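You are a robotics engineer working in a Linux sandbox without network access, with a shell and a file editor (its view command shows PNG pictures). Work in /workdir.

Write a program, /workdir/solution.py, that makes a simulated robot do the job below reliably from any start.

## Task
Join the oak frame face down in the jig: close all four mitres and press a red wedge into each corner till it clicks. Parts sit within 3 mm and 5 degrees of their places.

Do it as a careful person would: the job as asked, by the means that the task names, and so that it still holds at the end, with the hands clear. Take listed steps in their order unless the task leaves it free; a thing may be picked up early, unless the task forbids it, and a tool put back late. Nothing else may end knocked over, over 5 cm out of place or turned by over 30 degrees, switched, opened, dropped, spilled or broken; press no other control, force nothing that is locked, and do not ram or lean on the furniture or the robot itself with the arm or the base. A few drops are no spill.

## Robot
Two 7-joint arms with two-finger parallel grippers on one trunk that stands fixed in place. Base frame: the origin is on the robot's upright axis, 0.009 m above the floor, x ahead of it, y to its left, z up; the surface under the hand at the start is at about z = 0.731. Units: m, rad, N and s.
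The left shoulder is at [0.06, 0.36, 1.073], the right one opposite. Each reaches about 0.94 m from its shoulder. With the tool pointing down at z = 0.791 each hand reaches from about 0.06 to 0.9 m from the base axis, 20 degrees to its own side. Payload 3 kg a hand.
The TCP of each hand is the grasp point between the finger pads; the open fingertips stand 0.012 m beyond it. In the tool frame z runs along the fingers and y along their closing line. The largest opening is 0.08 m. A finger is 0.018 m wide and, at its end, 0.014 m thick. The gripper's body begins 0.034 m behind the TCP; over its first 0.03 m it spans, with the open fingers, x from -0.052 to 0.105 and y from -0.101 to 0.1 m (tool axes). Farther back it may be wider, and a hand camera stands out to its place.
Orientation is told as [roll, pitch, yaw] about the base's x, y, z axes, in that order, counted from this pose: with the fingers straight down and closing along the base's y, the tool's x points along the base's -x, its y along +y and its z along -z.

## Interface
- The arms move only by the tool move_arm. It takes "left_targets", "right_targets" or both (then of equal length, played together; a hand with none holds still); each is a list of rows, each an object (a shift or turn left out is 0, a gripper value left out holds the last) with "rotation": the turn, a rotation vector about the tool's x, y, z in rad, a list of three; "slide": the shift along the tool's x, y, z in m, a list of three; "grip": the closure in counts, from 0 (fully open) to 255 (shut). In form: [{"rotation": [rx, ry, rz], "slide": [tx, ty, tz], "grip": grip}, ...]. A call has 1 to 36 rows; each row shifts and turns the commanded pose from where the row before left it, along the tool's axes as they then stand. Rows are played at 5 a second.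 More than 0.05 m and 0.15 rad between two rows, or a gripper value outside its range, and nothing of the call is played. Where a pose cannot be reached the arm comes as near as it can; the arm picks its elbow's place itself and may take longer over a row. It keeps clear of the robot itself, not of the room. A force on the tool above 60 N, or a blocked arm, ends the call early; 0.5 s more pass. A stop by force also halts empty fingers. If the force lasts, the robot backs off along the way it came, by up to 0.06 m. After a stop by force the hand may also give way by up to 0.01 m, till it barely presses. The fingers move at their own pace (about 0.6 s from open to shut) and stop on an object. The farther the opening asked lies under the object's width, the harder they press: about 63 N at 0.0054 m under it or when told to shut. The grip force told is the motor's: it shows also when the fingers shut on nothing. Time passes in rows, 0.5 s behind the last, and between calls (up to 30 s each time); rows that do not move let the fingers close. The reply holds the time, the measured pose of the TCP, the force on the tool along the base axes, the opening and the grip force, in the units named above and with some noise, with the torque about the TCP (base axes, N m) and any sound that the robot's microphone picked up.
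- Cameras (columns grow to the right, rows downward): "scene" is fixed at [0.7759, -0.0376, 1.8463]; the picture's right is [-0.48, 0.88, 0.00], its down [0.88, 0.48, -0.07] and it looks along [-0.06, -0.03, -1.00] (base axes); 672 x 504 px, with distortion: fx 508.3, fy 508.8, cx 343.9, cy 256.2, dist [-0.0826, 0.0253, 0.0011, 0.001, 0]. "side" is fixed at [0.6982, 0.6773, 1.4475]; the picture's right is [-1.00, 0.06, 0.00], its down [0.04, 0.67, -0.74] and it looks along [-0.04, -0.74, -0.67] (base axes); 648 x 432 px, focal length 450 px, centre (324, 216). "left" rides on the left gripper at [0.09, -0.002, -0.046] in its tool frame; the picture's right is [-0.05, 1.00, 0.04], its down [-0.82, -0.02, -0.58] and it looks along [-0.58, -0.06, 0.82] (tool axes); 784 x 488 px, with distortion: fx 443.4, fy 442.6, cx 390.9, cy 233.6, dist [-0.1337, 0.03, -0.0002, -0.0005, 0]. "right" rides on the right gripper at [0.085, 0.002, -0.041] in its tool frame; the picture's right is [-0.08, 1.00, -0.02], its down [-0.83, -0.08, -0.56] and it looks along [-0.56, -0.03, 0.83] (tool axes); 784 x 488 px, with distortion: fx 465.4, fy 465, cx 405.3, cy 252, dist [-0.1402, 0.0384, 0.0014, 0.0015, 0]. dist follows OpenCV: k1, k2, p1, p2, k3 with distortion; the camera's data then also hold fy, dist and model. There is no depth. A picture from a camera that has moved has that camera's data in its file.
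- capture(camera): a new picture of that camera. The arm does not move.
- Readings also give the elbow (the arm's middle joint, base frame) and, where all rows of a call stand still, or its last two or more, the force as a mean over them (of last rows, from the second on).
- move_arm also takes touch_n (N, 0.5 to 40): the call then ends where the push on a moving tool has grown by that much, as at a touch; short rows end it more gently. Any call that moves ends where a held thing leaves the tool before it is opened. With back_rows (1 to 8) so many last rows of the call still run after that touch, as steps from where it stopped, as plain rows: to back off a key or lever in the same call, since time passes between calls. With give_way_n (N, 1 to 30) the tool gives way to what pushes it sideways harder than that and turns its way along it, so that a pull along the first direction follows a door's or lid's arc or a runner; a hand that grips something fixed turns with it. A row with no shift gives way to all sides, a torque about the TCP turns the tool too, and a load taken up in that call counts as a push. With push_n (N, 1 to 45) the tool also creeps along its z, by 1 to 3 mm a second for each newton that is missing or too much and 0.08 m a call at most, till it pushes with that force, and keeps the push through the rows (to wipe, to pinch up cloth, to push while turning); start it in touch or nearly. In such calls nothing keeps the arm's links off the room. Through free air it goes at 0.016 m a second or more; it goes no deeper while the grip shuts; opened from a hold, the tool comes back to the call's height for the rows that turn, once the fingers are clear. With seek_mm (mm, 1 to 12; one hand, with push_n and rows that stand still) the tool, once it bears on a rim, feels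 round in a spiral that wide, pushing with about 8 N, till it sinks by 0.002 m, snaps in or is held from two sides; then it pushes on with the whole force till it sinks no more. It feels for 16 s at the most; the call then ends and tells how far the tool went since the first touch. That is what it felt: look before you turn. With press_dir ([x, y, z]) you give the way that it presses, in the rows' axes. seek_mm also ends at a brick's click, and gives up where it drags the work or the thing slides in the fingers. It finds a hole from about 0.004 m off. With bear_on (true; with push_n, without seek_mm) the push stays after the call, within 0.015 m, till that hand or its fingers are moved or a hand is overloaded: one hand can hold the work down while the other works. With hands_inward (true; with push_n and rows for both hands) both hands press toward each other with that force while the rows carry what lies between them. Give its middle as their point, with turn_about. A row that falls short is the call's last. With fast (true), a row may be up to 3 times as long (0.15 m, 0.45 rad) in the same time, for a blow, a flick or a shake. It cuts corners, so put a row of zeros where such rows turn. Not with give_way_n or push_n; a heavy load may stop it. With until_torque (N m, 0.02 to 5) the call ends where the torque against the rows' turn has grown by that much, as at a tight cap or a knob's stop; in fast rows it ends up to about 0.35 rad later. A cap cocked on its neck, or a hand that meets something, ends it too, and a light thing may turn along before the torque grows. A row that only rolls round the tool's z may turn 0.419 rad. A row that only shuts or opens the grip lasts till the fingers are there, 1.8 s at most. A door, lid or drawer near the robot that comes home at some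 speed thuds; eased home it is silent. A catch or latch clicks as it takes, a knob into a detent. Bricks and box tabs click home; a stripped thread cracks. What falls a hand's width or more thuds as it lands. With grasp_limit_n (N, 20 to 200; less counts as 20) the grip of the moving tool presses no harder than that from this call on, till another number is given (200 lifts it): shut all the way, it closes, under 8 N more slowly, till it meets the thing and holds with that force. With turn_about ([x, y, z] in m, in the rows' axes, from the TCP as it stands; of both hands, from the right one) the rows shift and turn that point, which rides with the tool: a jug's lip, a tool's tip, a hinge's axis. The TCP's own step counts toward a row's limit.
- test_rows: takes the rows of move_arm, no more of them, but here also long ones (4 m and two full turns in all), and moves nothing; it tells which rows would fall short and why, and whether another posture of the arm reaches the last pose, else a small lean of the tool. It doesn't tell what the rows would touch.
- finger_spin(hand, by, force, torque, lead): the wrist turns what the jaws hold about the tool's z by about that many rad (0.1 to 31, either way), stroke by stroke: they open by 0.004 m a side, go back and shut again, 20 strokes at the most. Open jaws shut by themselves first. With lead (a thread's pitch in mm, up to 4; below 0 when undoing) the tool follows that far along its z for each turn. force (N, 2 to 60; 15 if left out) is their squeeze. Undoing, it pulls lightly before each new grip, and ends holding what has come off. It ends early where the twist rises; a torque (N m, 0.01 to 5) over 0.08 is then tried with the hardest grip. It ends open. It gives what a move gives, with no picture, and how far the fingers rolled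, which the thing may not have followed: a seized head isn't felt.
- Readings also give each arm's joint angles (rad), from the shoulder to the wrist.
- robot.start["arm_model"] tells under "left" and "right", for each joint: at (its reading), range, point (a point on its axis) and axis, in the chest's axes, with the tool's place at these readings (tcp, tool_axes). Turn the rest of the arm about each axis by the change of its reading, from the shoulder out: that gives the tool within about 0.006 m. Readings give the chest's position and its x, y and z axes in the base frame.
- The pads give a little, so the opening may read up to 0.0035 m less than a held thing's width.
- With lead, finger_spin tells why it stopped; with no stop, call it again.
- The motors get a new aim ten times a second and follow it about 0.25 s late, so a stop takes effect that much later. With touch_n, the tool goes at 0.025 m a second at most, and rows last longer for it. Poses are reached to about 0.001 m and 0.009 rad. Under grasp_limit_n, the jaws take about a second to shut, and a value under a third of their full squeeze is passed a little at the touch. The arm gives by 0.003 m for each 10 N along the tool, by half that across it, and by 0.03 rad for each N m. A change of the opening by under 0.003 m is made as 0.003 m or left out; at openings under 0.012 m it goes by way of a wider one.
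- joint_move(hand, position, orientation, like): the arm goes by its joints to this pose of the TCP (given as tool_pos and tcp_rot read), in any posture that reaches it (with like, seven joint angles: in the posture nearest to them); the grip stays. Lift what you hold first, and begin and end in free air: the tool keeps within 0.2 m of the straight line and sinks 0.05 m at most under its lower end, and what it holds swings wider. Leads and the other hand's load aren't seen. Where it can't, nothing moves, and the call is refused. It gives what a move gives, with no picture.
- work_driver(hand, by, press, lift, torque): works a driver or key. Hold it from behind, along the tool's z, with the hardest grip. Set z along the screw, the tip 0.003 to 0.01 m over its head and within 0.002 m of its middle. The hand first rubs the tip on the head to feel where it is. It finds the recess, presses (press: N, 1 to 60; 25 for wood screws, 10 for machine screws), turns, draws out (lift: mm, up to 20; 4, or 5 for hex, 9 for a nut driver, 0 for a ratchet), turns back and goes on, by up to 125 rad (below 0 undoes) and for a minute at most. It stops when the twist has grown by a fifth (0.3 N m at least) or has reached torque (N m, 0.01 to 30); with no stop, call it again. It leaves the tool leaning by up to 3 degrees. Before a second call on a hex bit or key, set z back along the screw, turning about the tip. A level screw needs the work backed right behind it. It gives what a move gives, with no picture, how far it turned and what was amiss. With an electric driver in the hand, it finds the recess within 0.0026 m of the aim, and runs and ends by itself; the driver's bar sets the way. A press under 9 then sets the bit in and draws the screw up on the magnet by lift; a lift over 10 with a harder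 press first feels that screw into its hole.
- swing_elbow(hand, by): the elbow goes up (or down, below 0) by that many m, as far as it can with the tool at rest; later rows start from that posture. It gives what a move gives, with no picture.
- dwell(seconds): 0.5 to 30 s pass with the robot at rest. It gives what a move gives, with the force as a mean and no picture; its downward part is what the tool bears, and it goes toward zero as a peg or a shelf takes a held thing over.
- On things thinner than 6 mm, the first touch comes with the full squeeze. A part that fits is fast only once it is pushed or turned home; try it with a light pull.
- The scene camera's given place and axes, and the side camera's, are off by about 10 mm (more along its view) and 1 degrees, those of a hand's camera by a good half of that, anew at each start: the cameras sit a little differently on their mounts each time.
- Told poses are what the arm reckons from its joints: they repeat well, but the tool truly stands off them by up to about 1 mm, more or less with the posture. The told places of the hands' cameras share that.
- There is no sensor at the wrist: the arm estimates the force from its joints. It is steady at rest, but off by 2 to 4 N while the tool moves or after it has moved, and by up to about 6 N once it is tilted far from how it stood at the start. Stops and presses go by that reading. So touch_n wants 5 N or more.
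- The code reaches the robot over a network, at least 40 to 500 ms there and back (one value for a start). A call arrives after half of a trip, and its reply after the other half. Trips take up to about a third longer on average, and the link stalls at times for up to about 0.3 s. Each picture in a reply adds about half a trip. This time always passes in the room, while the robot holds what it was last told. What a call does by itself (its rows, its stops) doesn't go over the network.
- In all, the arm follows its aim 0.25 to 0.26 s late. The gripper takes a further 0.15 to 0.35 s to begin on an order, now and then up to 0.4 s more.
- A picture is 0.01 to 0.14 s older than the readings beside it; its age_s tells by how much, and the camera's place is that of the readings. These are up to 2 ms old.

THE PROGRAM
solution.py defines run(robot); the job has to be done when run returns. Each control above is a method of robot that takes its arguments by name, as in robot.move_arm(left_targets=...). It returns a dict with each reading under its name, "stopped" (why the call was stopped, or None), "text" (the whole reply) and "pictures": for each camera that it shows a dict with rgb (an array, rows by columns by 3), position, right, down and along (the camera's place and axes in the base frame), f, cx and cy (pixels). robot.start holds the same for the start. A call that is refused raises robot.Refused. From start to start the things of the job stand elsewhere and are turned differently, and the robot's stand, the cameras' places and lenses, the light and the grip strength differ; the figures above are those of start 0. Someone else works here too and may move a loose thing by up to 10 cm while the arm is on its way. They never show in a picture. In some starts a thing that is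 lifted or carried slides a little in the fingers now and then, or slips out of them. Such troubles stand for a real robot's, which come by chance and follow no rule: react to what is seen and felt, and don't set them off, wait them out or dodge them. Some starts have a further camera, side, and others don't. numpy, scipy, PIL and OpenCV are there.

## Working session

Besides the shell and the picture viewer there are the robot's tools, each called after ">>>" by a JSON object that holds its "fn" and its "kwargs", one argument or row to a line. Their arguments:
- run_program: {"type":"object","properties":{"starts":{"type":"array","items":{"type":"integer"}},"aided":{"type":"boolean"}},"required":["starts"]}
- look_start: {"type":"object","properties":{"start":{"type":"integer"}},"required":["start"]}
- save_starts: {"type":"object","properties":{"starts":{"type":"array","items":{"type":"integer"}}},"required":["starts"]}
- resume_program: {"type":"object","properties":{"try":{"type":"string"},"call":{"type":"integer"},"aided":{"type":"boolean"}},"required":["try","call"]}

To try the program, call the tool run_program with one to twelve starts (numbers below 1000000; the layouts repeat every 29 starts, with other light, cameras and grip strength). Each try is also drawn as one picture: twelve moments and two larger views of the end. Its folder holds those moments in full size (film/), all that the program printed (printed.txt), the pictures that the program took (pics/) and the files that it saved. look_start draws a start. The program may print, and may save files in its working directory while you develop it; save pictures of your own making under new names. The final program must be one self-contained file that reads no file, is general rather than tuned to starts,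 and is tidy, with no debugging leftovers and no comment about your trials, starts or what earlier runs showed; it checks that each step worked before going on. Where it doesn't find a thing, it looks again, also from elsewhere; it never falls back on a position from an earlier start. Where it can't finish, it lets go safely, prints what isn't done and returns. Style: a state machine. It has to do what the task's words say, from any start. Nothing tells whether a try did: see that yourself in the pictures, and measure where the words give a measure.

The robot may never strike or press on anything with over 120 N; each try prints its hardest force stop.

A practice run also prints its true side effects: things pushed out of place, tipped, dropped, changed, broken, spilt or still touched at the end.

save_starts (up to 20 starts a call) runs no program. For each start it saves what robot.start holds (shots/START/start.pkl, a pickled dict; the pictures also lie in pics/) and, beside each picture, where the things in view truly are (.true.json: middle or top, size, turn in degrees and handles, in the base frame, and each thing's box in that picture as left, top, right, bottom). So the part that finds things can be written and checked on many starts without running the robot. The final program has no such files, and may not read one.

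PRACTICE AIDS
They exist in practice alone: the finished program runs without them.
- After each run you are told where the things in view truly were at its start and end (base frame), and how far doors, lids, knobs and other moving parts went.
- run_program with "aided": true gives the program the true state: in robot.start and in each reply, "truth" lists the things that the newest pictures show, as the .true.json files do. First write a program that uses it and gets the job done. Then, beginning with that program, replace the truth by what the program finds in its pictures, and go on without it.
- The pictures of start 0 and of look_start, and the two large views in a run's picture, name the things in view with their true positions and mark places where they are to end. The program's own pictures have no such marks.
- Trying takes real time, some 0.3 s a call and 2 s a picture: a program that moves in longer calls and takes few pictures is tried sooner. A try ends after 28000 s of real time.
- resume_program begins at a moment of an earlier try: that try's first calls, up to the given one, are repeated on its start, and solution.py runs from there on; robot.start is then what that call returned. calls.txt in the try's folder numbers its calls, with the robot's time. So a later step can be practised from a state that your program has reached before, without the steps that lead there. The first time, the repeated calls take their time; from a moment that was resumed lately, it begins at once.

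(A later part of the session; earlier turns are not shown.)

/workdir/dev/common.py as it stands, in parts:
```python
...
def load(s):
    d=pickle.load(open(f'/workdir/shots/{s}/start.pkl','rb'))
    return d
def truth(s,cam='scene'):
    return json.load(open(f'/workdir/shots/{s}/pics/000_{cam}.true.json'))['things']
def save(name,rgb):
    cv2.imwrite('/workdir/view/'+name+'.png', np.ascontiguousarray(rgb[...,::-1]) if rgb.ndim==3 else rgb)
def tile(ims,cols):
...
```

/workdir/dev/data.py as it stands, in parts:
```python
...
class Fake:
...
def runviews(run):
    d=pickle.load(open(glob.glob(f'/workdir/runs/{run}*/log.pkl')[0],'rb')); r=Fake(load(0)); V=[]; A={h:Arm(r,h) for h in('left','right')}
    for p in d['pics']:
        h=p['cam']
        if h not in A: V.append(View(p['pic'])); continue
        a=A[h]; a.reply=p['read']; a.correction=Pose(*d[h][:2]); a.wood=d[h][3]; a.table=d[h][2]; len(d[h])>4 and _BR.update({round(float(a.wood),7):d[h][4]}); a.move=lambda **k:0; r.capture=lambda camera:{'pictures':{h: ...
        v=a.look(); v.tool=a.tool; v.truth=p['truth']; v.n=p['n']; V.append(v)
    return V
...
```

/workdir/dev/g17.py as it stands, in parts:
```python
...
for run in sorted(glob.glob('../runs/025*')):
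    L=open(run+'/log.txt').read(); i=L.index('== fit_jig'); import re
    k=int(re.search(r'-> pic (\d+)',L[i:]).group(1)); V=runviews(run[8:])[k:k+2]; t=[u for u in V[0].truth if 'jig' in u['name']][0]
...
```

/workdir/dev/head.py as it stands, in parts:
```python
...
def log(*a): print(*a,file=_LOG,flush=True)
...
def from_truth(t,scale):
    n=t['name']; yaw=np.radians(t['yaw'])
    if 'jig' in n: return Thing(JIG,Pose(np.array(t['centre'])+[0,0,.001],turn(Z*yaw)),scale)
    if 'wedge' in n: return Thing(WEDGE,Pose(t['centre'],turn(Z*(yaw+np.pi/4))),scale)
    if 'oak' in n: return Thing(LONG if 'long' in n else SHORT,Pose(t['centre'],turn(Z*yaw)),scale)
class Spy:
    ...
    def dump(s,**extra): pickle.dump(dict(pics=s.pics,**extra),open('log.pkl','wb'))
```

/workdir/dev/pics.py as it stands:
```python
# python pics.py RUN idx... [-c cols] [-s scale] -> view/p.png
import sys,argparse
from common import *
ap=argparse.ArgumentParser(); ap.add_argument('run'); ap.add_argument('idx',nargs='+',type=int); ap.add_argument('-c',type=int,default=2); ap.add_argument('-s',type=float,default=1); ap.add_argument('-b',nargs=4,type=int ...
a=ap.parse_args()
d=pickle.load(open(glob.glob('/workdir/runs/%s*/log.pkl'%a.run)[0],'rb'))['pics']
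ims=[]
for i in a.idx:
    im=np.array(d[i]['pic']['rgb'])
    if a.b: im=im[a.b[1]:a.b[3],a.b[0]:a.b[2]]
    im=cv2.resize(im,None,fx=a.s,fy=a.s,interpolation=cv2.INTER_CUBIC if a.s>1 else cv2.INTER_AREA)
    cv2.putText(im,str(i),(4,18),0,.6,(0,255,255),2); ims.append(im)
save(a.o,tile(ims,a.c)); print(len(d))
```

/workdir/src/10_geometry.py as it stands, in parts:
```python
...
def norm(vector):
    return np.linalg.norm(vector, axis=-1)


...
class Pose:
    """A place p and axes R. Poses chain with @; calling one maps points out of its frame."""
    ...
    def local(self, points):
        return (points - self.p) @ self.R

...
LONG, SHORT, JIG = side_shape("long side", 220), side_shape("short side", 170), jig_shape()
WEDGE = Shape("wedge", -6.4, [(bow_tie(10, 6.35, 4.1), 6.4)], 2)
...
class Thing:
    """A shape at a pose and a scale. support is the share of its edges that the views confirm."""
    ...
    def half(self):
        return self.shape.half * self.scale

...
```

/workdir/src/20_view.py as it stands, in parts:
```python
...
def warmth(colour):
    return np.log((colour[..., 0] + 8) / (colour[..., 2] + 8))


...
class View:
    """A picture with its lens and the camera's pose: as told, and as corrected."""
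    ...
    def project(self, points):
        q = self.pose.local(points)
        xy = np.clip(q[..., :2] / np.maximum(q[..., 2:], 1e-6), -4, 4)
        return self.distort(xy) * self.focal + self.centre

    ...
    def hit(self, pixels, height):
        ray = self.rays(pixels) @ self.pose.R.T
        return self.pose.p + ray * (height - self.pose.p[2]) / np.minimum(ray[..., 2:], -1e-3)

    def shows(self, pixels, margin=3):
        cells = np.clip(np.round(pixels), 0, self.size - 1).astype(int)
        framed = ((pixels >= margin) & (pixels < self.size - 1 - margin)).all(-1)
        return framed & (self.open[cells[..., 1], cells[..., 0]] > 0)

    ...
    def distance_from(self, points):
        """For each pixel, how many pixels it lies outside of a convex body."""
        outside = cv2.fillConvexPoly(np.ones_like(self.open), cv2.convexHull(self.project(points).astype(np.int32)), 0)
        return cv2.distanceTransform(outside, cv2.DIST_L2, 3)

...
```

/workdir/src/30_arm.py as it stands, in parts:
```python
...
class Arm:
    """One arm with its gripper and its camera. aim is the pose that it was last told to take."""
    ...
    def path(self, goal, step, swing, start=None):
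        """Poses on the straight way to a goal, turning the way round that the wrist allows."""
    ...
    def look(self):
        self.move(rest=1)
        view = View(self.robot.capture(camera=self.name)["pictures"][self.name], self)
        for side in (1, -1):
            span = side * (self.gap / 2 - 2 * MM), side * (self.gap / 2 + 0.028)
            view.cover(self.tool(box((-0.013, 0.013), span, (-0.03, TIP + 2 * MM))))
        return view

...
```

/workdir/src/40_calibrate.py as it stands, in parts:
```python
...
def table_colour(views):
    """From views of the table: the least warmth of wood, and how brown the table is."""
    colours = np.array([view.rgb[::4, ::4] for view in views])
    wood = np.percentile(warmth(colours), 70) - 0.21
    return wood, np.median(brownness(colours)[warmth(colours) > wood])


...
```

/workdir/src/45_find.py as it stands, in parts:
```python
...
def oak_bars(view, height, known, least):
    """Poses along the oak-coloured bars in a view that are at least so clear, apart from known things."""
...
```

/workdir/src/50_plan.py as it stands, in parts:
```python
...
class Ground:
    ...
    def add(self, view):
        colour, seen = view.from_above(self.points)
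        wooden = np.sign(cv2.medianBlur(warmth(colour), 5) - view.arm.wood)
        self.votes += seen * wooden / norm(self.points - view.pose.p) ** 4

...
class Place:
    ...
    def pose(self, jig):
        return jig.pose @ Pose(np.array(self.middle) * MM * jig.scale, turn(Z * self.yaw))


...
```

```bash
cd /workdir && cat src/20_view.py; cat dev/common.py; ls dev
```

```text
# ---------------------------------------------------------------- pictures

def warmth(colour):
    return np.log((colour[..., 0] + 8) / (colour[..., 2] + 8))


def brownness(colour):
    return warmth(colour) + np.log((colour[..., 0] + 8) / (colour[..., 1] + 8))


def redness(colour):
    return np.log((colour[..., 0] + 8) / (colour[..., 1:].max(-1) + 8))


class View:
    """A picture with its lens and the camera's pose: as told, and as corrected."""

    def __init__(self, picture, arm=None):
        self.arm = arm
        self.rgb = np.asarray(picture["rgb"], np.float32)
        self.size = np.array(self.rgb.shape[1::-1])
        axes = np.column_stack([picture[key] for key in ("right", "down", "along")])
        self.told = Pose(picture["position"], turn(rotvec(axes)))
        self.pose = self.told @ arm.correction if arm else self.told
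        self.focal = np.array([picture["f"], picture.get("fy", picture["f"])])
        self.centre = np.array([picture["cx"], picture["cy"]])
        self.dist = np.array(picture.get("dist", np.zeros(5)), float)
        self.open = np.ones(self.rgb.shape[:2], np.uint8)

    @cached_property
    def brown(self):
        return brownness(cv2.blur(self.rgb, (5, 5)))

    def within(self, frame):
        """The same view, told in the axes of a frame."""
        view = copy.copy(self)
        view.pose = frame.inverse() @ self.pose
        return view

    def distort(self, xy):
        k1, k2, p1, p2, k3 = self.dist
        x, y = xy[..., 0], xy[..., 1]
        r = np.minimum(x * x + y * y, 2.0)
        gain = 1 + r * (k1 + r * (k2 + r * k3))
        return np.stack([x * gain + 2 * p1 * x * y + p2 * (r + 2 * x * x),
                         y * gain + 2 * p2 * x * y + p1 * (r + 2 * y * y)], -1)

    def project(self, points):
        q = self.pose.local(points)
        xy = np.clip(q[..., :2] / np.maximum(q[..., 2:], 1e-6), -4, 4)
        return self.distort(xy) * self.focal + self.centre

    def rays(self, pixels):
        """Directions in the camera's own axes."""
        target = (np.asarray(pixels, float) - self.centre) / self.focal
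        xy = target.copy()
        for _ in range(15):
            xy += target - self.distort(xy)
        return np.concatenate([xy, np.ones_like(xy[..., :1])], -1)

    def hit(self, pixels, height):
        ray = self.rays(pixels) @ self.pose.R.T
        return self.pose.p + ray * (height - self.pose.p[2]) / np.minimum(ray[..., 2:], -1e-3)

    def shows(self, pixels, margin=3):
        cells = np.clip(np.round(pixels), 0, self.size - 1).astype(int)
        framed = ((pixels >= margin) & (pixels < self.size - 1 - margin)).all(-1)
        return framed & (self.open[cells[..., 1], cells[..., 0]] > 0)

    def cover(self, points):
        """Rule out the part of the picture that a convex body hides."""
        cv2.fillConvexPoly(self.open, cv2.convexHull(self.project(points).astype(np.int32)), 0)

    def distance_from(self, points):
        """For each pixel, how many pixels it lies outside of a convex body."""
        outside = cv2.fillConvexPoly(np.ones_like(self.open), cv2.convexHull(self.project(points).astype(np.int32)), 0)
        return cv2.distanceTransform(outside, cv2.DIST_L2, 3)

    def sample(self, pixels, image=None):
        return cv2.remap(self.rgb if image is None else image, pixels.astype(np.float32), None,
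                         cv2.INTER_CUBIC, borderMode=cv2.BORDER_REPLICATE)

    def from_above(self, points):
        """The colours at a lattice of points, and which of them are in the picture."""
        pixels = self.project(points)
        return np.maximum(self.sample(pixels), 0), self.shows(pixels)


class Edges:
    """Colour steps in the pictures, searched across those edges of a thing that should be in sight."""

    STEP = 0.5

    def __init__(self, thing, views, reach, others=()):
        self.offsets = np.arange(-reach, reach + 0.1, self.STEP)
        scans = [self.scan(thing, view, others) for view in views]
        self.index, self.slopes, contrast = (np.concatenate(part) for part in zip(*scans))
        before, here, after = contrast[:, :-2], contrast[:, 1:-1], contrast[:, 2:]
        peak = (here > before) & (here >= after)
        shift = (after - before) / np.maximum(2 * (2 * here - before - after), 1e-9)
        peaks_first = np.argsort(~peak, kind="stable")[:, :peak.sum(1).max(initial=1)]
        self.places = np.take_along_axis(self.offsets[1:-1] + self.STEP * shift * peak, peaks_first, 1)
        self.weights = np.take_along_axis(peak * here ** 2 / (here ** 2 + 0.06 ** 2), peaks_first, 1)

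    def scan(self, thing, view, others):
        points = thing.edges
        pixels = view.project(points)
        sight = points + thing.shape.outward @ thing.pose.R.T * 0.3 * MM
        sight = sight + np.geomspace(0.7 * MM, 0.06, 20)[:, None, None] * unit(view.pose.p - points)
        seen = view.shows(pixels)
        for body in (thing, *others):
            seen &= ~body.holds(sight).any(0)
        if not seen.any():
            return np.zeros(0, int), np.zeros((0, 7)), np.zeros((0, len(self.offsets)))
        points, pixels = points[seen], pixels[seen]
        motion = np.stack([view.project(points + 1e-4 * axis) - pixels for axis in (X, Y, Z)], -1) / 1e-4
        along = unit(np.einsum("nij,nj->ni", motion, thing.shape.tangents[seen] @ thing.pose.R.T))
        across = along[:, ::-1] * [1, -1]
        slope, lever = np.einsum("nij,ni->nj", motion, across), points - thing.pose.p
        line = pixels[:, None] + self.offsets[:, None] * across[:, None]
        colour = np.mean([view.sample(line + k * along[:, None]) for k in (-1.2, 0, 1.2)], 0)
        step = ndimage.gaussian_filter1d(colour, 1.2, 1, order=1, mode="nearest") / self.STEP
        step /= ndimage.gaussian_filter1d(colour, 12, 1, mode="nearest") + 25
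        light = step.mean(-1)
        contrast = np.sqrt(light ** 2 + 4 * step.var(-1)) * view.shows(line, 0)
        return np.flatnonzero(seen), np.column_stack([slope, np.cross(lever, slope), (slope * lever).sum(1)]), contrast

    def nearness(self, shifts, blur):
        return self.weights * np.exp(-0.5 * ((self.places - shifts[:, None]) / blur) ** 2)

    def support(self, change=np.zeros(7), blur=0.9):
        return self.nearness(self.slopes @ change, blur).max(1).sum() / (len(self.slopes) + 8)

    def best_changes(self, spread, count):
        """Of many trial changes of pose, those that lay the most edges on colour steps."""
        table = np.stack([self.nearness(np.full(len(self.slopes), at), 1.8).max(1) for at in self.offsets], 1)
        trials = np.random.default_rng(0).normal(size=(1500, 7)) * spread
        cells = np.round((trials @ self.slopes.T - self.offsets[0]) / self.STEP).astype(int)
        scores = table[np.arange(len(table)), np.clip(cells, 0, table.shape[1] - 1)].sum(1)
        return trials[np.argsort(-scores)[:count]]

    def settle(self, change, spread, drift, blurs):
        """Draw the edges onto the steps near them; spread weighs against leaving the first guess."""
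        scaled = self.slopes * spread
        for blur in blurs:
            near = self.nearness(self.slopes @ change, blur) ** 2
            total = near.sum(1) + 1e-9
            weight = total / (total + 0.15) / blur ** 2
            target = (near * self.places).sum(1) / total + self.slopes @ drift
            normal = scaled.T @ (scaled * weight[:, None]) + np.eye(7)
            change = np.linalg.solve(normal, scaled.T @ (weight * target)) * spread - drift
        return change


def spread(level, height, tilt, yaw, scale=0.0):
    """How far a guess may be off: along x, y, z in mm, about them in degrees, and in scale."""
    return np.array([level * MM, level * MM, height * MM, *np.radians([tilt, tilt, yaw]), scale])


def fit(thing, views, doubt, others=(), search=True):
    """The thing moved so that its edges lie on those in the pictures."""
    drift = np.zeros(7)
    zoom = max(view.focal[0] / norm(view.pose.p - thing.pose.p) for view in views)
    wide = int(np.clip(2.5 * zoom * (norm(doubt[:3]) + doubt[5] * thing.half[0]), 6, 50))
    for reach in ((wide, 6, 5, 4) if search else (6, 5, 4)):
        edges = Edges(thing, views, reach, others)
        if len(edges.slopes) < 12:
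            return Thing(thing.shape, thing.pose, thing.scale)
        starts = [np.zeros(7), *(edges.best_changes(doubt, 6) if search else ())]
        blurs = np.geomspace(3.5 if search else reach / 2.5, 1.1, 10)
        change = max((edges.settle(start, doubt, drift, blurs) for start in starts), key=edges.support)
        drift += change
        thing = Thing(thing.shape, thing.pose.moved(change[:3], change[3:6]), thing.scale * (1 + change[6]),
                      edges.support(change), views)
        search = False
    return thing


import pickle, json, glob, os, numpy as np, cv2
def load(s):
    d=pickle.load(open(f'/workdir/shots/{s}/start.pkl','rb'))
    return d
def truth(s,cam='scene'):
    return json.load(open(f'/workdir/shots/{s}/pics/000_{cam}.true.json'))['things']
def save(name,rgb):
    cv2.imwrite('/workdir/view/'+name+'.png', np.ascontiguousarray(rgb[...,::-1]) if rgb.ndim==3 else rgb)
def tile(ims,cols):
    h=max(i.shape[0] for i in ims); w=max(i.shape[1] for i in ims)
    rows=(len(ims)+cols-1)//cols
    out=np.zeros((rows*h,cols*w,3),np.uint8)
    for k,i in enumerate(ims):
        if i.ndim==2: i=np.dstack([i]*3)
        out[k//cols*h:k//cols*h+i.shape[0],k%cols*w:k%cols*w+i.shape[1]]=i
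    return out
base.py
browns.pkl
c10.py
c11.py
c12.py
c13.pkl
c13.py
c14.py
c4.py
c9.py
cal0.pkl
cal1.pkl
cal1.py
calib.pkl
common.py
d1.py
d2.py
d2_normal.txt
d3.py
d4.py
d5.py
d6.py
d7.pkl
d7.py
d8.py
d9.py
data.py
drops.pkl
drops_true.pkl
e40.py
e41.py
e_col.py
e_w1.py
ed.py
f1.py
fp.py
g1.py
g10.py
g11.py
g12.py
g13.py
g14.py
g15.py
g16.py
g17.py
g2.py
g3.py
g4.py
g5.py
g6.py
g6_drops.pkl
g6_extra.pkl
g6_normal.pkl
g7.py
g8.py
g9.py
head.py
k1.py
lg.sh
lib.py
meas.py
mk.sh
mounts.pkl
normal.pkl
pics.py
q1.py
q2.py
q3.py
q4.py
r1.py
s1.py
s2.py
st.py
t1.py
t2.py
tail.py
vis0.py
w1.py
w2.py
w3.py
x1.py
x2.py
x3.py
x4.py
x_head.py
z1.py
z10.py
z2.py
z3.py
z4.py
z5.py
z6.py
z7.py
z8.py
z9.py
```

```bash
cd /workdir/dev && cat lib.py data.py z9.py; cat > y1.py <<'EOF'
import sys
from lib import *
from common import *
EOF
python pics.py 032_start2038 20 25 30 31 -s 0.8
```

```text
import glob
from common import *
np.set_printoptions(suppress=True,linewidth=200,precision=2)
for _f in sorted(glob.glob('/workdir/src/[0-9]*.py')): exec(compile(open(_f).read(),_f,'exec'))
def draw(view,things,zoom=2,crop=None,col=(0,255,255)):
    im=cv2.resize(np.clip(view.rgb,0,255).astype(np.uint8),None,fx=zoom,fy=zoom,interpolation=cv2.INTER_CUBIC)
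    for t in things:
        P=t.place(t.shape.points)
        sight=P+t.shape.outward@t.pose.R.T*.3*MM
        sight=sight+np.geomspace(.7*MM,.06,20)[:,None,None]*unit(view.pose.p-P)
        uv=(view.project(P[~t.holds(sight).any(0)])+.5)*zoom-.5
        for u in uv: cv2.circle(im,tuple(np.round(u*16).astype(int)),14,col,-1,cv2.LINE_AA,4)
    if crop is not None:
        c=(view.project(crop[0])*zoom).astype(int); r=crop[1]
        im=cv2.getRectSubPix(im,(2*r,2*r),(float(c[0]),float(c[1])))
    return im
def desc(t): return '%s p=%s rpy=%s s=%.4f sup=%.2f'%(t.shape.name,t.pose.p*1000,Rotation.from_matrix(t.pose.R).as_euler('xyz',degrees=True),t.scale,t.support)
def from_truth(t,scale):
    n=t['name']; yaw=np.radians(t['yaw'])
    if 'jig' in n: return Thing(JIG,Pose(np.array(t['centre'])+[0,0,.001],turn(Z*yaw)),scale)
    if 'wedge' in n: return Thing(WEDGE,Pose(t['centre'],turn(Z*(yaw+np.pi/4))),scale)
    if 'oak' in n: return Thing(LONG if 'long' in n else SHORT,Pose(t['centre'],turn(Z*yaw)),scale)
from lib import *
import time
STARTS=[0,3,6,8,12,19,24,26,28,45,49,52]
class Fake:
    def __init__(s,st): s.start=st
def dataset(s):
    d=pickle.load(open(f'/workdir/runs/011_start{s}/log.pkl','rb')); G={}
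    r=Fake(load(0))
    for i,p in enumerate(d['pics']):
        h=p['cam']
        if h=='scene': G['scene']=[View(p['pic'])]; continue
        a=Arm(r,h); a.reply=p['read']; a.correction=Pose(*d[h][:2]); a.move=lambda **k:0; r.capture=lambda camera:{'pictures':{h:p['pic']}}
        v=a.look(); v.cam=h
        G.setdefault(d['tags'][i],[]).append(v)
    tr=d['pics'][0]['truth']; sc=tr[0]['size'][0]/.26
    T=[from_truth(t,sc) for t in tr if 'board' not in t['name']]
    for t,u in zip(T,tr): t.tilt=u['tilt']
    return G,T,(d['left'][2]+d['right'][2])/2,sc
def err(f,t,sym=2*np.pi):
    return np.r_[(f.pose.p-t.pose.p)*1000,np.degrees((heading(f.pose.R[:,0])-heading(t.pose.R[:,0])+sym/2)%sym-sym/2)]
import lib
lib.log=lambda *a:None
def runviews(run):
    d=pickle.load(open(glob.glob(f'/workdir/runs/{run}*/log.pkl')[0],'rb')); r=Fake(load(0)); V=[]; A={h:Arm(r,h) for h in('left','right')}
    for p in d['pics']:
        h=p['cam']
        if h not in A: V.append(View(p['pic'])); continue
        a=A[h]; a.reply=p['read']; a.correction=Pose(*d[h][:2]); a.wood=d[h][3]; a.table=d[h][2]; len(d[h])>4 and _BR.update({round(float(a.wood),7):d[h][4]}); a.move=lambda **k:0; r.capture=lambda camera:{'pictures':{h:p['pic']}}
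        v=a.look(); v.tool=a.tool; v.truth=p['truth']; v.n=p['n']; V.append(v)
    return V
def drops(name='drops'):
    r=Fake(load(0)); out=[]
    for x in pickle.load(open(f'/workdir/dev/{name}.pkl','rb')):
        V=[]
        for p in x['pics']:
            h=p['cam']; a=Arm(r,h); a.reply=p['read']; a.correction=Pose(*x[h][:2]); a.wood=x[h][3]; a.table=x[h][2]; a.move=lambda **k:0; r.capture=lambda camera:{'pictures':{h:p['pic']}}
            v=a.look(); v.truth=p['truth']; V.append(v)
        out.append((x['t'],x['sc'],V))
    return out
def extra():
    A=runviews('x_a'); B=runviews('x_b'); t=[u for u in A[0].truth if u['tilt']==180][0]
    u=dict(name='short oak side',centre=[.753,.043,.753],yaw=166.5,tilt=180)
    for v in B: v.truth=[u,dict(name='long oak side',centre=[.733,.162,.763],yaw=163,tilt=0),dict(name='long oak side',centre=[.773,-.121,.767],yaw=89,tilt=0)]
    return [(t,1.03,[A[i] for i in p]) for p in((0,2,3),(1,6,7),(10,12,13))]+[(u,.985,[B[i] for i in p]) for p in((0,2,3),(4,7,8))]
def samples(name): return extra() if name=='extra' else drops(name)
_BR=pickle.load(open('/workdir/dev/browns.pkl','rb')) if os.path.exists('/workdir/dev/browns.pkl') else {}
Arm.brown=property(lambda a:_BR[round(float(a.wood),7)],lambda a,v:None)
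# rebuild a bench from a run's log up to a line
from z4 import *
import re
def parse(line):
    m=re.search(r'(long side|short side|wedge|jig) p=\[([^\]]*)\] rpy=\[([^\]]*)\] s=([0-9.]+)',line)
    sh={'long side':LONG,'short side':SHORT,'wedge':WEDGE,'jig':JIG}[m[1]]
    return Thing(sh,Pose(np.array(m[2].split(),float)/1000,Rotation.from_euler('xyz',np.array(m[3].split(),float),degrees=True).as_matrix()),float(m[4]))
def bench_at(run,upto):
    L=open(f'/workdir/runs/{run}/log.txt').read().split('\n')[:upto]
    V=runviews(run); npic=max(int(l.split()[-1]) for l in L if 'capture' in l)
    V=[v for v in V[:npic+1] if v.arm]; arms=[next(v.arm for v in V if v.arm.name==n) for n in('left','right')]
    b=Bench(arms,Ground(arms[0].table))
    for v in V: b.ground.add(v)
    for l in L:
        if l.startswith('   jig '):
            b.move_jig(parse(l))
            for s in b.seats: s.part=None; s.home=False
            J=b.jig
        if l.startswith('   adopt'): b.loose.append(parse(l))
        if l.startswith('   plan'):
            t=parse(l); b.loose=[p for p in b.loose if norm(p.pose.p-t.pose.p)>.001]
        if l.startswith('!! no '): b.loose=[]
    tr={(u['name'],tuple(u['centre'])):u for v in V[-12:] for u in v.truth or ()}.values()
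    for s in b.seats:
        if any('oak' in u['name'] and norm(s.pose(b.jig).p-u['centre'])<.005 for u in tr): s.part=Thing(s.shape,s.pose(b.jig),b.jig.scale); s.home=True
    return b
if __name__=='__main__':
  for run,upto in(('026_start4',422),('026_start14',547)):
    b=bench_at(run,upto); print(desc(b.jig),[s.home for s in b.seats])
    for side in b.loose:
        if side.shape is WEDGE: continue
        print(desc(side),quarter_turns(side),len(b.riders(side)))
        H=list(b.holds_on(side)); S=list(side_grips(side.at(Pose()))); P=[(h,s) for h in H for s in S if can_share(h[2],s[1])]
        print(len(H),len(P),[(*s.p[:2].round(2),round(np.degrees(heading(s.R[:,0])))) for s in b.spare_poses(side)][::3])
        t=time.time(); c=b.plan_aside(side,[s for s in b.seats if s.shape is side.shape][0]); print(c and (c.arm.name,c.goal.p,c.onward and c.onward.goal.p),time.time()-t)
        print(sum(bool(b.meeting_pose((h[1],h[2]),([a for a in b.arms if a is not h[1]][0],s[1]))) for h,s in P[::5]))
252
```

View /workdir/view/p.png

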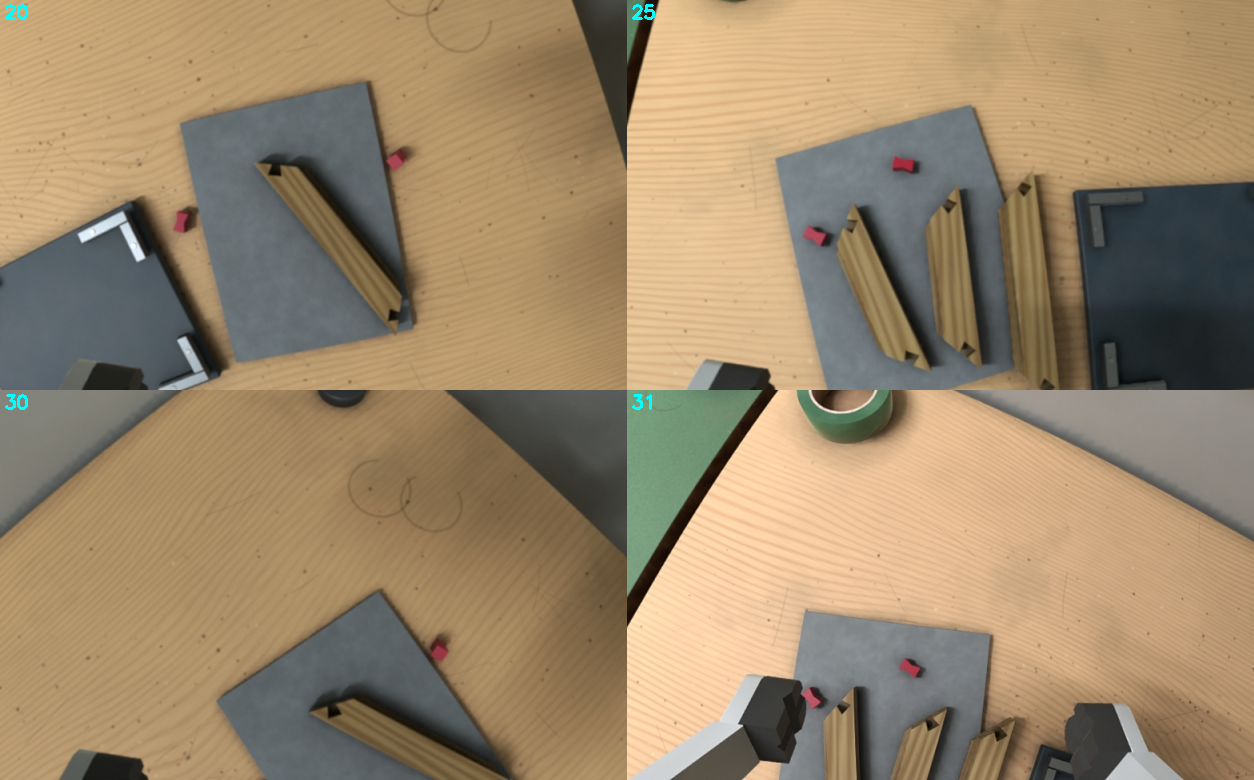

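```bash
cd /workdir && ls shots | sort -n | tr '\n' ' '; echo; ls runs/*/log.pkl | sed 's/runs.//; s/.log.pkl//' | tr '\n' ' '; df -h . | tail -1; du -sh runs shots; free -g | head -2; python - <<'EOF'
import json
print(json.load(open('/workdir/shots/0/pics/000_right.true.json'))['things'][:2])
EOF
```

```text
0 1 2 3 4 5 6 7 8 9 10 11 12 13 14 15 16 17 18 19 20 21 22 23 24 25 26 27 28 29 32 35 37 58 61 64 66 1000 1001 1002 1003 1004 1005 500000 500001 500002 999990 999991 999992 
003_start0 005_start35 005_start6 007_start4 008_start4 009_start4 010_start4 011_start0 011_start12 011_start19 011_start24 011_start26 011_start28 011_start3 011_start45 011_start49 011_start52 011_start6 011_start8 012_start3 013_start4 014_start17 014_start21 014_start4 014_start5 015_start0 015_start13 015_start2 015_start24 015_start28 015_start3 015_start6 015_start8 018_start0 018_start12 018_start13 018_start6 020_start291 020_start297 020_start299 020_start300 020_start301 020_start304 020_start305 020_start306 020_start308 020_start309 020_start310 020_start312 024_start1 024_start14 024_start15 024_start18 024_start20 024_start22 024_start4 024_start9 025_start580 025_start583 025_start586 025_start588 025_start592 025_start593 025_start596 025_start603 025_start605 025_start606 025_start607 025_start608 026_start1 026_start14 026_start4 026_start9 027_start1 027_start14 027_start16 027_start4 028_start870 028_start873 028_start875 028_start876 028_start878 028_start883 028_start894 028_start898 029_start1 029_start14 029_start22 029_start9 031_start2001 031_start2009 031_start2012 031_start2014 032_start2009 032_start2012 032_start2033 032_start2036 032_start2038 032_start2041 032_start2043 032_start2058 x_a x_b /dev/vda        252G   20G   62G  24% /
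18G	runs
287M	shots
               total        used        free      shared  buff/cache   available
Mem:               3           0           2           0           0           3
[{'name': 'frame jig', 'centre': [0.735, -0.061, 0.744], 'size': [0.246, 0.198, 0.025], 'yaw': 152.0, 'tilt': 0, 'foot_top_z': [0.731, 0.756], 'box': [416, -23, 788, 316]}, {'name': 'long oak side', 'centre': [0.793, -0.421, 0.751], 'size': [0.208, 0.034, 0.021], 'yaw': -169.0, 'tilt': 0, 'foot_top_z': [0.741, 0.761], 'box': [107, 154, 246, 356]}]
```

>>> {"fn": "save_starts", "kwargs": {
  "starts": [700000,700001,700002,700003,700004,700005,700006,700007,700008,700009,700010,700011,700012,700013,700014,700015,700016,700017,700018,700019]
}}

```text
shots/700000: start.pkl, pics/000_scene.true.json, pics/000_right.true.json, pics/000_left.true.json, pics/000_side.true.json
shots/700001: start.pkl, pics/000_scene.true.json, pics/000_right.true.json, pics/000_left.true.json, pics/000_side.true.json
shots/700002: start.pkl, pics/000_scene.true.json, pics/000_right.true.json, pics/000_left.true.json, pics/000_side.true.json
shots/700003: start.pkl, pics/000_scene.true.json, pics/000_right.true.json, pics/000_left.true.json, pics/000_side.true.json
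shots/700004: start.pkl, pics/000_scene.true.json, pics/000_right.true.json, pics/000_left.true.json, pics/000_side.true.json
shots/700005: start.pkl, pics/000_scene.true.json, pics/000_right.true.json, pics/000_left.true.json, pics/000_side.true.json
shots/700006: start.pkl, pics/000_scene.true.json, pics/000_right.true.json, pics/000_left.true.json, pics/000_side.true.json
shots/700007: start.pkl, pics/000_scene.true.json, pics/000_right.true.json, pics/000_left.true.json, pics/000_side.true.json
shots/700008: start.pkl, pics/000_scene.true.json, pics/000_right.true.json, pics/000_left.true.json, pics/000_side.true.json
shots/700009: start.pkl, pics/000_scene.true.json, pics/000_right.true.json, pics/000_left.true.json, pics/000_side.true.json
shots/700010: start.pkl, pics/000_scene.true.json, pics/000_right.true.json, pics/000_left.true.json, pics/000_side.true.json
shots/700011: start.pkl, pics/000_scene.true.json, pics/000_right.true.json, pics/000_left.true.json, pics/000_side.true.json
shots/700012: start.pkl, pics/000_scene.true.json, pics/000_right.true.json, pics/000_left.true.json, pics/000_side.true.json
shots/700013: start.pkl, pics/000_scene.true.json, pics/000_right.true.json, pics/000_left.true.json, pics/000_side.true.json
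shots/700014: start.pkl, pics/000_scene.true.json, pics/000_right.true.json, pics/000_left.true.json, pics/000_side.true.json
shots/700015: start.pkl, pics/000_scene.true.json, pics/000_right.true.json, pics/000_left.true.json, pics/000_side.true.json
shots/700016: start.pkl, pics/000_scene.true.json, pics/000_right.true.json, pics/000_left.true.json, pics/000_side.true.json
shots/700017: start.pkl, pics/000_scene.true.json, pics/000_right.true.json, pics/000_left.true.json, pics/000_side.true.json
shots/700018: start.pkl, pics/000_scene.true.json, pics/000_right.true.json, pics/000_left.true.json, pics/000_side.true.json
shots/700019: start.pkl, pics/000_scene.true.json, pics/000_right.true.json, pics/000_left.true.json, pics/000_side.true.json
```

>>> {"fn": "save_starts", "kwargs": {
  "starts": [700020,700021,700022,700023,700024,700025,700026,700027,700028,700029,700030,700031,700032,700033,700034,700035,700036,700037,700038,700039]
}}

```text
shots/700020: start.pkl, pics/000_scene.true.json, pics/000_right.true.json, pics/000_left.true.json, pics/000_side.true.json
shots/700021: start.pkl, pics/000_scene.true.json, pics/000_right.true.json, pics/000_left.true.json, pics/000_side.true.json
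shots/700022: start.pkl, pics/000_scene.true.json, pics/000_right.true.json, pics/000_left.true.json, pics/000_side.true.json
shots/700023: start.pkl, pics/000_scene.true.json, pics/000_right.true.json, pics/000_left.true.json, pics/000_side.true.json
shots/700024: start.pkl, pics/000_scene.true.json, pics/000_right.true.json, pics/000_left.true.json, pics/000_side.true.json
shots/700025: start.pkl, pics/000_scene.true.json, pics/000_right.true.json, pics/000_left.true.json, pics/000_side.true.json
shots/700026: start.pkl, pics/000_scene.true.json, pics/000_right.true.json, pics/000_left.true.json, pics/000_side.true.json
shots/700027: start.pkl, pics/000_scene.true.json, pics/000_right.true.json, pics/000_left.true.json, pics/000_side.true.json
shots/700028: start.pkl, pics/000_scene.true.json, pics/000_right.true.json, pics/000_left.true.json, pics/000_side.true.json
shots/700029: start.pkl, pics/000_scene.true.json, pics/000_right.true.json, pics/000_left.true.json, pics/000_side.true.json
shots/700030: start.pkl, pics/000_scene.true.json, pics/000_right.true.json, pics/000_left.true.json, pics/000_side.true.json
shots/700031: start.pkl, pics/000_scene.true.json, pics/000_right.true.json, pics/000_left.true.json, pics/000_side.true.json
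shots/700032: start.pkl, pics/000_scene.true.json, pics/000_right.true.json, pics/000_left.true.json, pics/000_side.true.json
shots/700033: start.pkl, pics/000_scene.true.json, pics/000_right.true.json, pics/000_left.true.json, pics/000_side.true.json
shots/700034: start.pkl, pics/000_scene.true.json, pics/000_right.true.json, pics/000_left.true.json, pics/000_side.true.json
shots/700035: start.pkl, pics/000_scene.true.json, pics/000_right.true.json, pics/000_left.true.json, pics/000_side.true.json
shots/700036: start.pkl, pics/000_scene.true.json, pics/000_right.true.json, pics/000_left.true.json, pics/000_side.true.json
shots/700037: start.pkl, pics/000_scene.true.json, pics/000_right.true.json, pics/000_left.true.json, pics/000_side.true.json
shots/700038: start.pkl, pics/000_scene.true.json, pics/000_right.true.json, pics/000_left.true.json, pics/000_side.true.json
shots/700039: start.pkl, pics/000_scene.true.json, pics/000_right.true.json, pics/000_left.true.json, pics/000_side.true.json
```

>>> {"fn": "save_starts", "kwargs": {
  "starts": [700040,700041,700042,700043,700044,700045,700046,700047,700048,700049,700050,700051,700052,700053,700054,700055,700056,700057,700058,700059]
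}}

```text
shots/700040: start.pkl, pics/000_scene.true.json, pics/000_right.true.json, pics/000_left.true.json, pics/000_side.true.json
shots/700041: start.pkl, pics/000_scene.true.json, pics/000_right.true.json, pics/000_left.true.json, pics/000_side.true.json
shots/700042: start.pkl, pics/000_scene.true.json, pics/000_right.true.json, pics/000_left.true.json, pics/000_side.true.json
shots/700043: start.pkl, pics/000_scene.true.json, pics/000_right.true.json, pics/000_left.true.json, pics/000_side.true.json
shots/700044: start.pkl, pics/000_scene.true.json, pics/000_right.true.json, pics/000_left.true.json, pics/000_side.true.json
shots/700045: start.pkl, pics/000_scene.true.json, pics/000_right.true.json, pics/000_left.true.json, pics/000_side.true.json
shots/700046: start.pkl, pics/000_scene.true.json, pics/000_right.true.json, pics/000_left.true.json, pics/000_side.true.json
shots/700047: start.pkl, pics/000_scene.true.json, pics/000_right.true.json, pics/000_left.true.json, pics/000_side.true.json
shots/700048: start.pkl, pics/000_scene.true.json, pics/000_right.true.json, pics/000_left.true.json, pics/000_side.true.json
shots/700049: start.pkl, pics/000_scene.true.json, pics/000_right.true.json, pics/000_left.true.json, pics/000_side.true.json
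shots/700050: start.pkl, pics/000_scene.true.json, pics/000_right.true.json, pics/000_left.true.json, pics/000_side.true.json
shots/700051: start.pkl, pics/000_scene.true.json, pics/000_right.true.json, pics/000_left.true.json, pics/000_side.true.json
shots/700052: start.pkl, pics/000_scene.true.json, pics/000_right.true.json, pics/000_left.true.json, pics/000_side.true.json
shots/700053: start.pkl, pics/000_scene.true.json, pics/000_right.true.json, pics/000_left.true.json, pics/000_side.true.json
shots/700054: start.pkl, pics/000_scene.true.json, pics/000_right.true.json, pics/000_left.true.json, pics/000_side.true.json
shots/700055: start.pkl, pics/000_scene.true.json, pics/000_right.true.json, pics/000_left.true.json, pics/000_side.true.json
shots/700056: start.pkl, pics/000_scene.true.json, pics/000_right.true.json, pics/000_left.true.json, pics/000_side.true.json
shots/700057: start.pkl, pics/000_scene.true.json, pics/000_right.true.json, pics/000_left.true.json, pics/000_side.true.json
shots/700058: start.pkl, pics/000_scene.true.json, pics/000_right.true.json, pics/000_left.true.json, pics/000_side.true.json
shots/700059: start.pkl, pics/000_scene.true.json, pics/000_right.true.json, pics/000_left.true.json, pics/000_side.true.json
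```

```bash
cd /workdir/dev && mkdir -p surv && cat > y1.py <<'EOF'
# build the survey-view test set
from data import *
import re
def parse(line):
    m=re.search(r'(long side|short side|wedge|jig) p=\[([^\]]*)\] rpy=\[([^\]]*)\] s=([0-9.]+)',line)
    return (m[1],np.array(m[2].split(),float)/1000,Rotation.from_euler('xyz',np.array(m[3].split(),float),degrees=True).as_matrix(),float(m[4]))
def pack(v): return dict(rgb=v.rgb.astype(np.uint8),p=v.pose.p,R=v.pose.R,focal=v.focal,centre=v.centre,dist=v.dist,open=v.open)
seen=set()
for f in sorted(glob.glob('/workdir/runs/0[23]*/log.pkl')):
    run=f.split('/')[-2]; st=run.split('start')[1]
    if st in seen or os.path.exists(f'surv/{run}.pkl'): seen.add(st); continue
    L=open(f[:-3]+'txt').read().split('\n')
    if '== survey' not in L or '== calibrate' not in L: continue
    seen.add(st); V=runviews(run)
    a=L.index('== survey'); b=a+next(i for i,l in enumerate(L[a:]) if l.startswith('== choose'))
    c0,c1=L.index('== calibrate'),L.index('== fit_jig')
    cal=[V[int(l.split()[-1])] for l in L[c0:c1] if 'capture' in l]
    col={h:table_colour([v for v in cal if v.arm.name==h]) for h in('left','right')}
    idx=[int(l.split()[-1]) for l in L[a:b] if 'capture' in l]
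    jig=parse([l for l in L[:a] if l.startswith('   jig')][-1])
    sides=[]
    for l in L:
        if l.startswith('   adopt') and 'side' in l and len(sides)<4:
            s=parse(l)
            if all(norm(s[1]-o[1])>.02 for o in sides): sides.append(s)
    out=[]
    for i in idx:
        v=V[i]; d=norm(v.hit(v.centre,v.arm.table)-v.pose.p)
        if d>.38 and len(out)<3: out.append(dict(pack(v),col=col[v.arm.name],table=v.arm.table,jig=jig,sides=sides,name=f'{run}:{i}'))
    pickle.dump(out,open(f'surv/{run}.pkl','wb'))
for s in sorted(os.listdir('/workdir/shots'),key=int):
    if s in seen or os.path.exists(f'surv/s{s}.pkl'): continue
    st=load(s); r=Fake(st); T={}
    for c in st['pictures']:
        for t in truth(s,c): T[(t['name'],tuple(t['centre']))]=t
    T=list(T.values()); J=[t for t in T if 'jig' in t['name']][0]; sc=J['size'][0]/.26
    th=[from_truth(t,sc) for t in T if 'oak' in t['name']]; j=from_truth(J,sc); out=[]
    for h in('left','right'):
        a=Arm(r,h); a.move=lambda **k:0; r.capture=lambda camera:st; v=a.look()
        out.append(dict(pack(v),col=table_colour([v]),table=J['foot_top_z'][0],jig=('jig',j.pose.p,j.pose.R,sc),sides=[(t.shape.name,t.pose.p,t.pose.R,sc) for t in th],name=f's{s}:{h}'))
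    pickle.dump(out,open(f'surv/s{s}.pkl','wb'))
EOF
export OMP_NUM_THREADS=1 OPENBLAS_NUM_THREADS=1; time python y1.py; ls surv | wc -l; du -sh surv
```

```text
151
450M	surv
real	0m13.428s
user	0m6.417s
sys	0m4.763s
```

```bash
cd /workdir/dev && cat > y2.py <<'EOF'
from lib import *
import lib, types, sys, time
lib.log=lambda *a:None
SH={'long side':LONG,'short side':SHORT,'wedge':WEDGE,'jig':JIG}
def thing(t): return Thing(SH[t[0]],Pose(t[1],t[2]),t[3])
def unpack(d):
    v=View.__new__(View); v.rgb=d['rgb'].astype(np.float32); v.size=np.array(v.rgb.shape[1::-1]); v.pose=v.told=Pose(d['p'],d['R'])
    v.focal,v.centre,v.dist,v.open=d['focal'],d['centre'],d['dist'],d['open']; v.arm=types.SimpleNamespace(wood=d['col'][0],brown=d['col'][1])
    v.name,v.table,v.jig,v.sides=d['name'],d['table'],thing(d['jig']),[thing(s) for s in d['sides']]
    v.full=[s for s in v.sides if v.shows(v.project(s.edges)).mean()>.85]
    return v
def views(pat='*'):
    for f in sorted(glob.glob(f'surv/{pat}.pkl')):
        for d in pickle.load(open(f,'rb')): yield unpack(d)
def one(name): return next(v for v in views(name.split(':')[0]) if v.name==name)
def match(bar,s):
    o=s.pose.local(bar.p); return abs(o[0])<s.half[0] and abs(o[1])<.022 and abs(bar.R[:,0]@s.pose.R[:,0])>.95
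def evaluate(finder,part=0,parts=1):
    T,F=[],[]
    for k,v in enumerate(views()):
        if k%parts!=part or not v.full: continue
        bars=list(finder(v))
        for s in v.full:
            m=[b for b in bars if match(b,s)]; T.append((m[0].score if m else 0,v.name,abs(s.pose.local(m[0].p)[0]) if m else 0))
        F+=[(b.score,v.name) for b in bars if not any(match(b,s) for s in v.sides)]
    return sorted(T),sorted(F,reverse=True)
def report(T,F):
    print(len(T),'true pct',np.percentile([t[0] for t in T],[0,1,2,5,10,50]),'offs',np.percentile([t[2] for t in T],[50,90,99,100])*1000)
    print('low',[(round(float(a),2),b) for a,b,_ in T[:24]]); print('false',len(F),[(round(float(a),2),b) for a,b in F[:14]])
    for th in(.3,.35,.4,.45,.5): print(th,'missed',sum(t[0]<th for t in T),'false',sum(f[0]>th for f in F))
if __name__=='__main__':
    report(*evaluate(lambda v:oak_bars(v,v.table+.018,[v.jig],.15)))
EOF
export OMP_NUM_THREADS=1 OPENBLAS_NUM_THREADS=1; time python y2.py
```

```text
545 true pct [0.   0.   0.18 0.49 0.62 0.81] offs [ 4.46 16.54 37.69 82.72]
low [(0.0, '024_start1:21'), (0.0, '024_start1:21'), (0.0, '024_start1:34'), (0.0, '024_start1:34'), (0.0, 's0:left'), (0.0, 's19:left'), (0.0, 's35:right'), (0.0, 's35:right'), (0.0, 's500001:left'), (0.0, 's700026:right'), (0.0, 's700042:left'), (0.2, '032_start2038:25'), (0.25, '032_start2038:25'), (0.27, 's500001:right'), (0.28, 's500001:left'), (0.28, 's700038:left'), (0.34, '032_start2038:25'), (0.35, 's27:left'), (0.35, 's700056:left'), (0.36, '031_start2001:39'), (0.37, '032_start2038:20'), (0.38, 's500001:left'), (0.43, 's700019:right'), (0.44, 's700025:left')]
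false 562 [(0.94, 's0:left'), (0.9, '024_start1:34'), (0.89, 's700056:left'), (0.89, 's700034:left'), (0.86, 's700014:left'), (0.84, 's700037:right'), (0.82, 's19:left'), (0.81, 's35:right'), (0.81, 's700047:left'), (0.81, 's700003:right'), (0.77, 's700032:right'), (0.76, 's700026:right'), (0.76, 's21:left'), (0.74, '024_start1:21')]
0.3 missed 16 false 199
0.35 missed 17 false 141
0.4 missed 22 false 114
0.45 missed 26 false 82
0.5 missed 30 false 63
real	1m57.192s
user	1m49.545s
sys	0m2.275s
```

```bash
cd /workdir/dev && cat > y3.py <<'EOF'
from y2 import *
def show(names,maps,finder=None,s=.42,cols=2):
    ims=[]
    for n in names:
        v=one(n); im=np.clip(v.rgb,0,255).astype(np.uint8).copy()
        for t in v.full: cv2.circle(im,tuple(v.project(t.pose.p).astype(int)),5,(0,255,0),-1)
        for b in finder(v) if finder else ():
            a,z=v.project(b(np.array([[-.08,0,0],[.08,0,0]]))).astype(int); cv2.line(im,tuple(a),tuple(z),(0,0,255),2); cv2.putText(im,'%.2f'%b.score,tuple((a+z)//2),0,.9,(255,255,255),2)
        cv2.putText(im,n,(4,30),0,1,(0,255,255),2)
        ims+=[cv2.resize(i,None,fx=s,fy=s,interpolation=cv2.INTER_AREA) for i in [im]+[np.clip(m(v)*255,0,255).astype(np.uint8) for m in maps]]
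    save('p',tile(ims,cols*(1+len(maps))))
if __name__=='__main__':
    show(sys.argv[1:],[oak_map],lambda v:oak_bars(v,v.table+.018,[v.jig],.2))
EOF
python y3.py 024_start1:21 s0:left s19:left s35:right s500001:left s700026:right s700042:left s700038:left s27:left s700056:left s700034:left s700019:right
```

```text
(no output)
```

View /workdir/view/p.png

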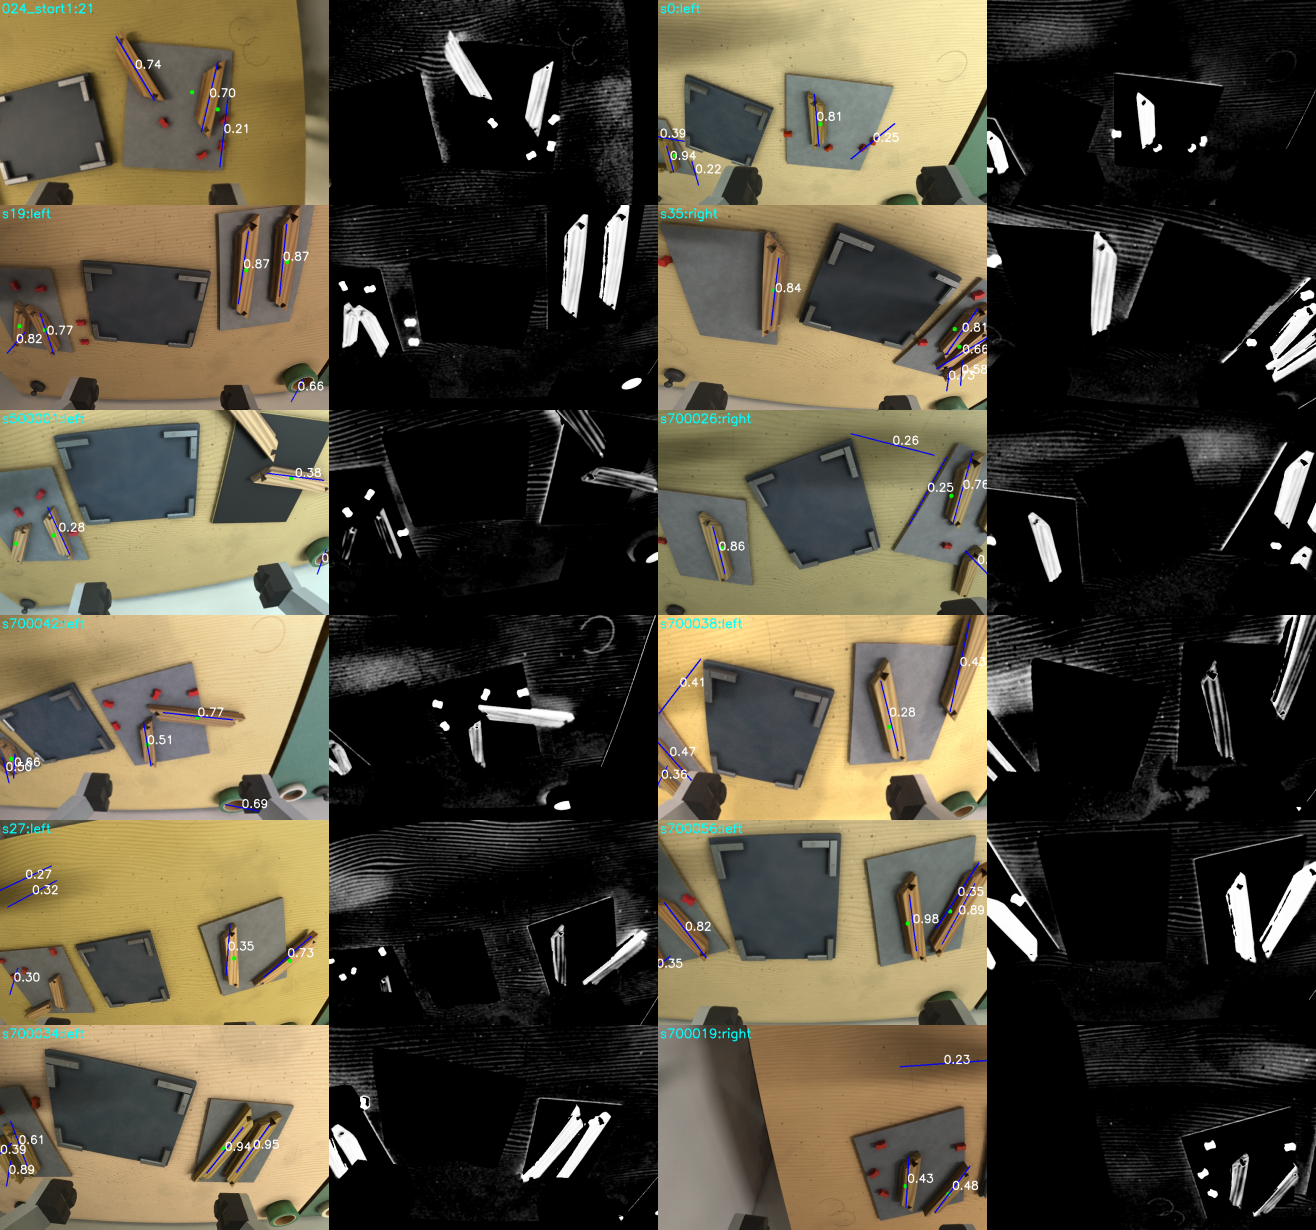

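```bash
cd /workdir/dev && cat > y4.py <<'EOF'
from y3 import *
def streak(v,k=9):
    light=cv2.GaussianBlur(np.log(v.rgb[...,:2].sum(-1)+16),(0,0),1.0); K=np.ones((k,k))
    return cv2.morphologyEx(light,cv2.MORPH_CLOSE,K)-cv2.morphologyEx(light,cv2.MORPH_OPEN,K)
def wooden(v):
    colour=cv2.blur(v.rgb,(5,5)); return (warmth(colour) > v.arm.wood) & (colour[..., 0] > 0.3 * np.percentile(colour[..., 0], 80))
if __name__=='__main__':
    show('032_start2038:25 032_start2038:20 s500001:left s700038:left s27:left s700019:right 031_start2001:39 s700025:left 024_start1:21 s35:right'.split(),[lambda v:streak(v)*wooden(v)/.25])
    R=[]
    for v in views():
        if not v.full: continue
        s=streak(v); w=wooden(v); t=np.percentile(s[w],[50,90])
        for side in v.full:
            m=(v.distance_from(side.corners)==0)&w
            if m.sum()>100 and norm(side.pose.p-v.pose.p)<.5: R.append((np.median(s[m]),*t,np.median(s[m])/t[0]))
    print(np.percentile(R,[0,1,5,25,50,75,95,100],axis=0).T.round(3).tolist())
EOF
python y4.py
```

```text
[[0.028, 0.068, 0.079, 0.102, 0.114, 0.127, 0.142, 0.154], [0.01, 0.015, 0.018, 0.024, 0.028, 0.032, 0.036, 0.042], [0.037, 0.042, 0.045, 0.053, 0.061, 0.068, 0.091, 0.12], [0.943, 2.088, 2.685, 3.459, 4.124, 4.785, 6.189, 11.444]]
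```

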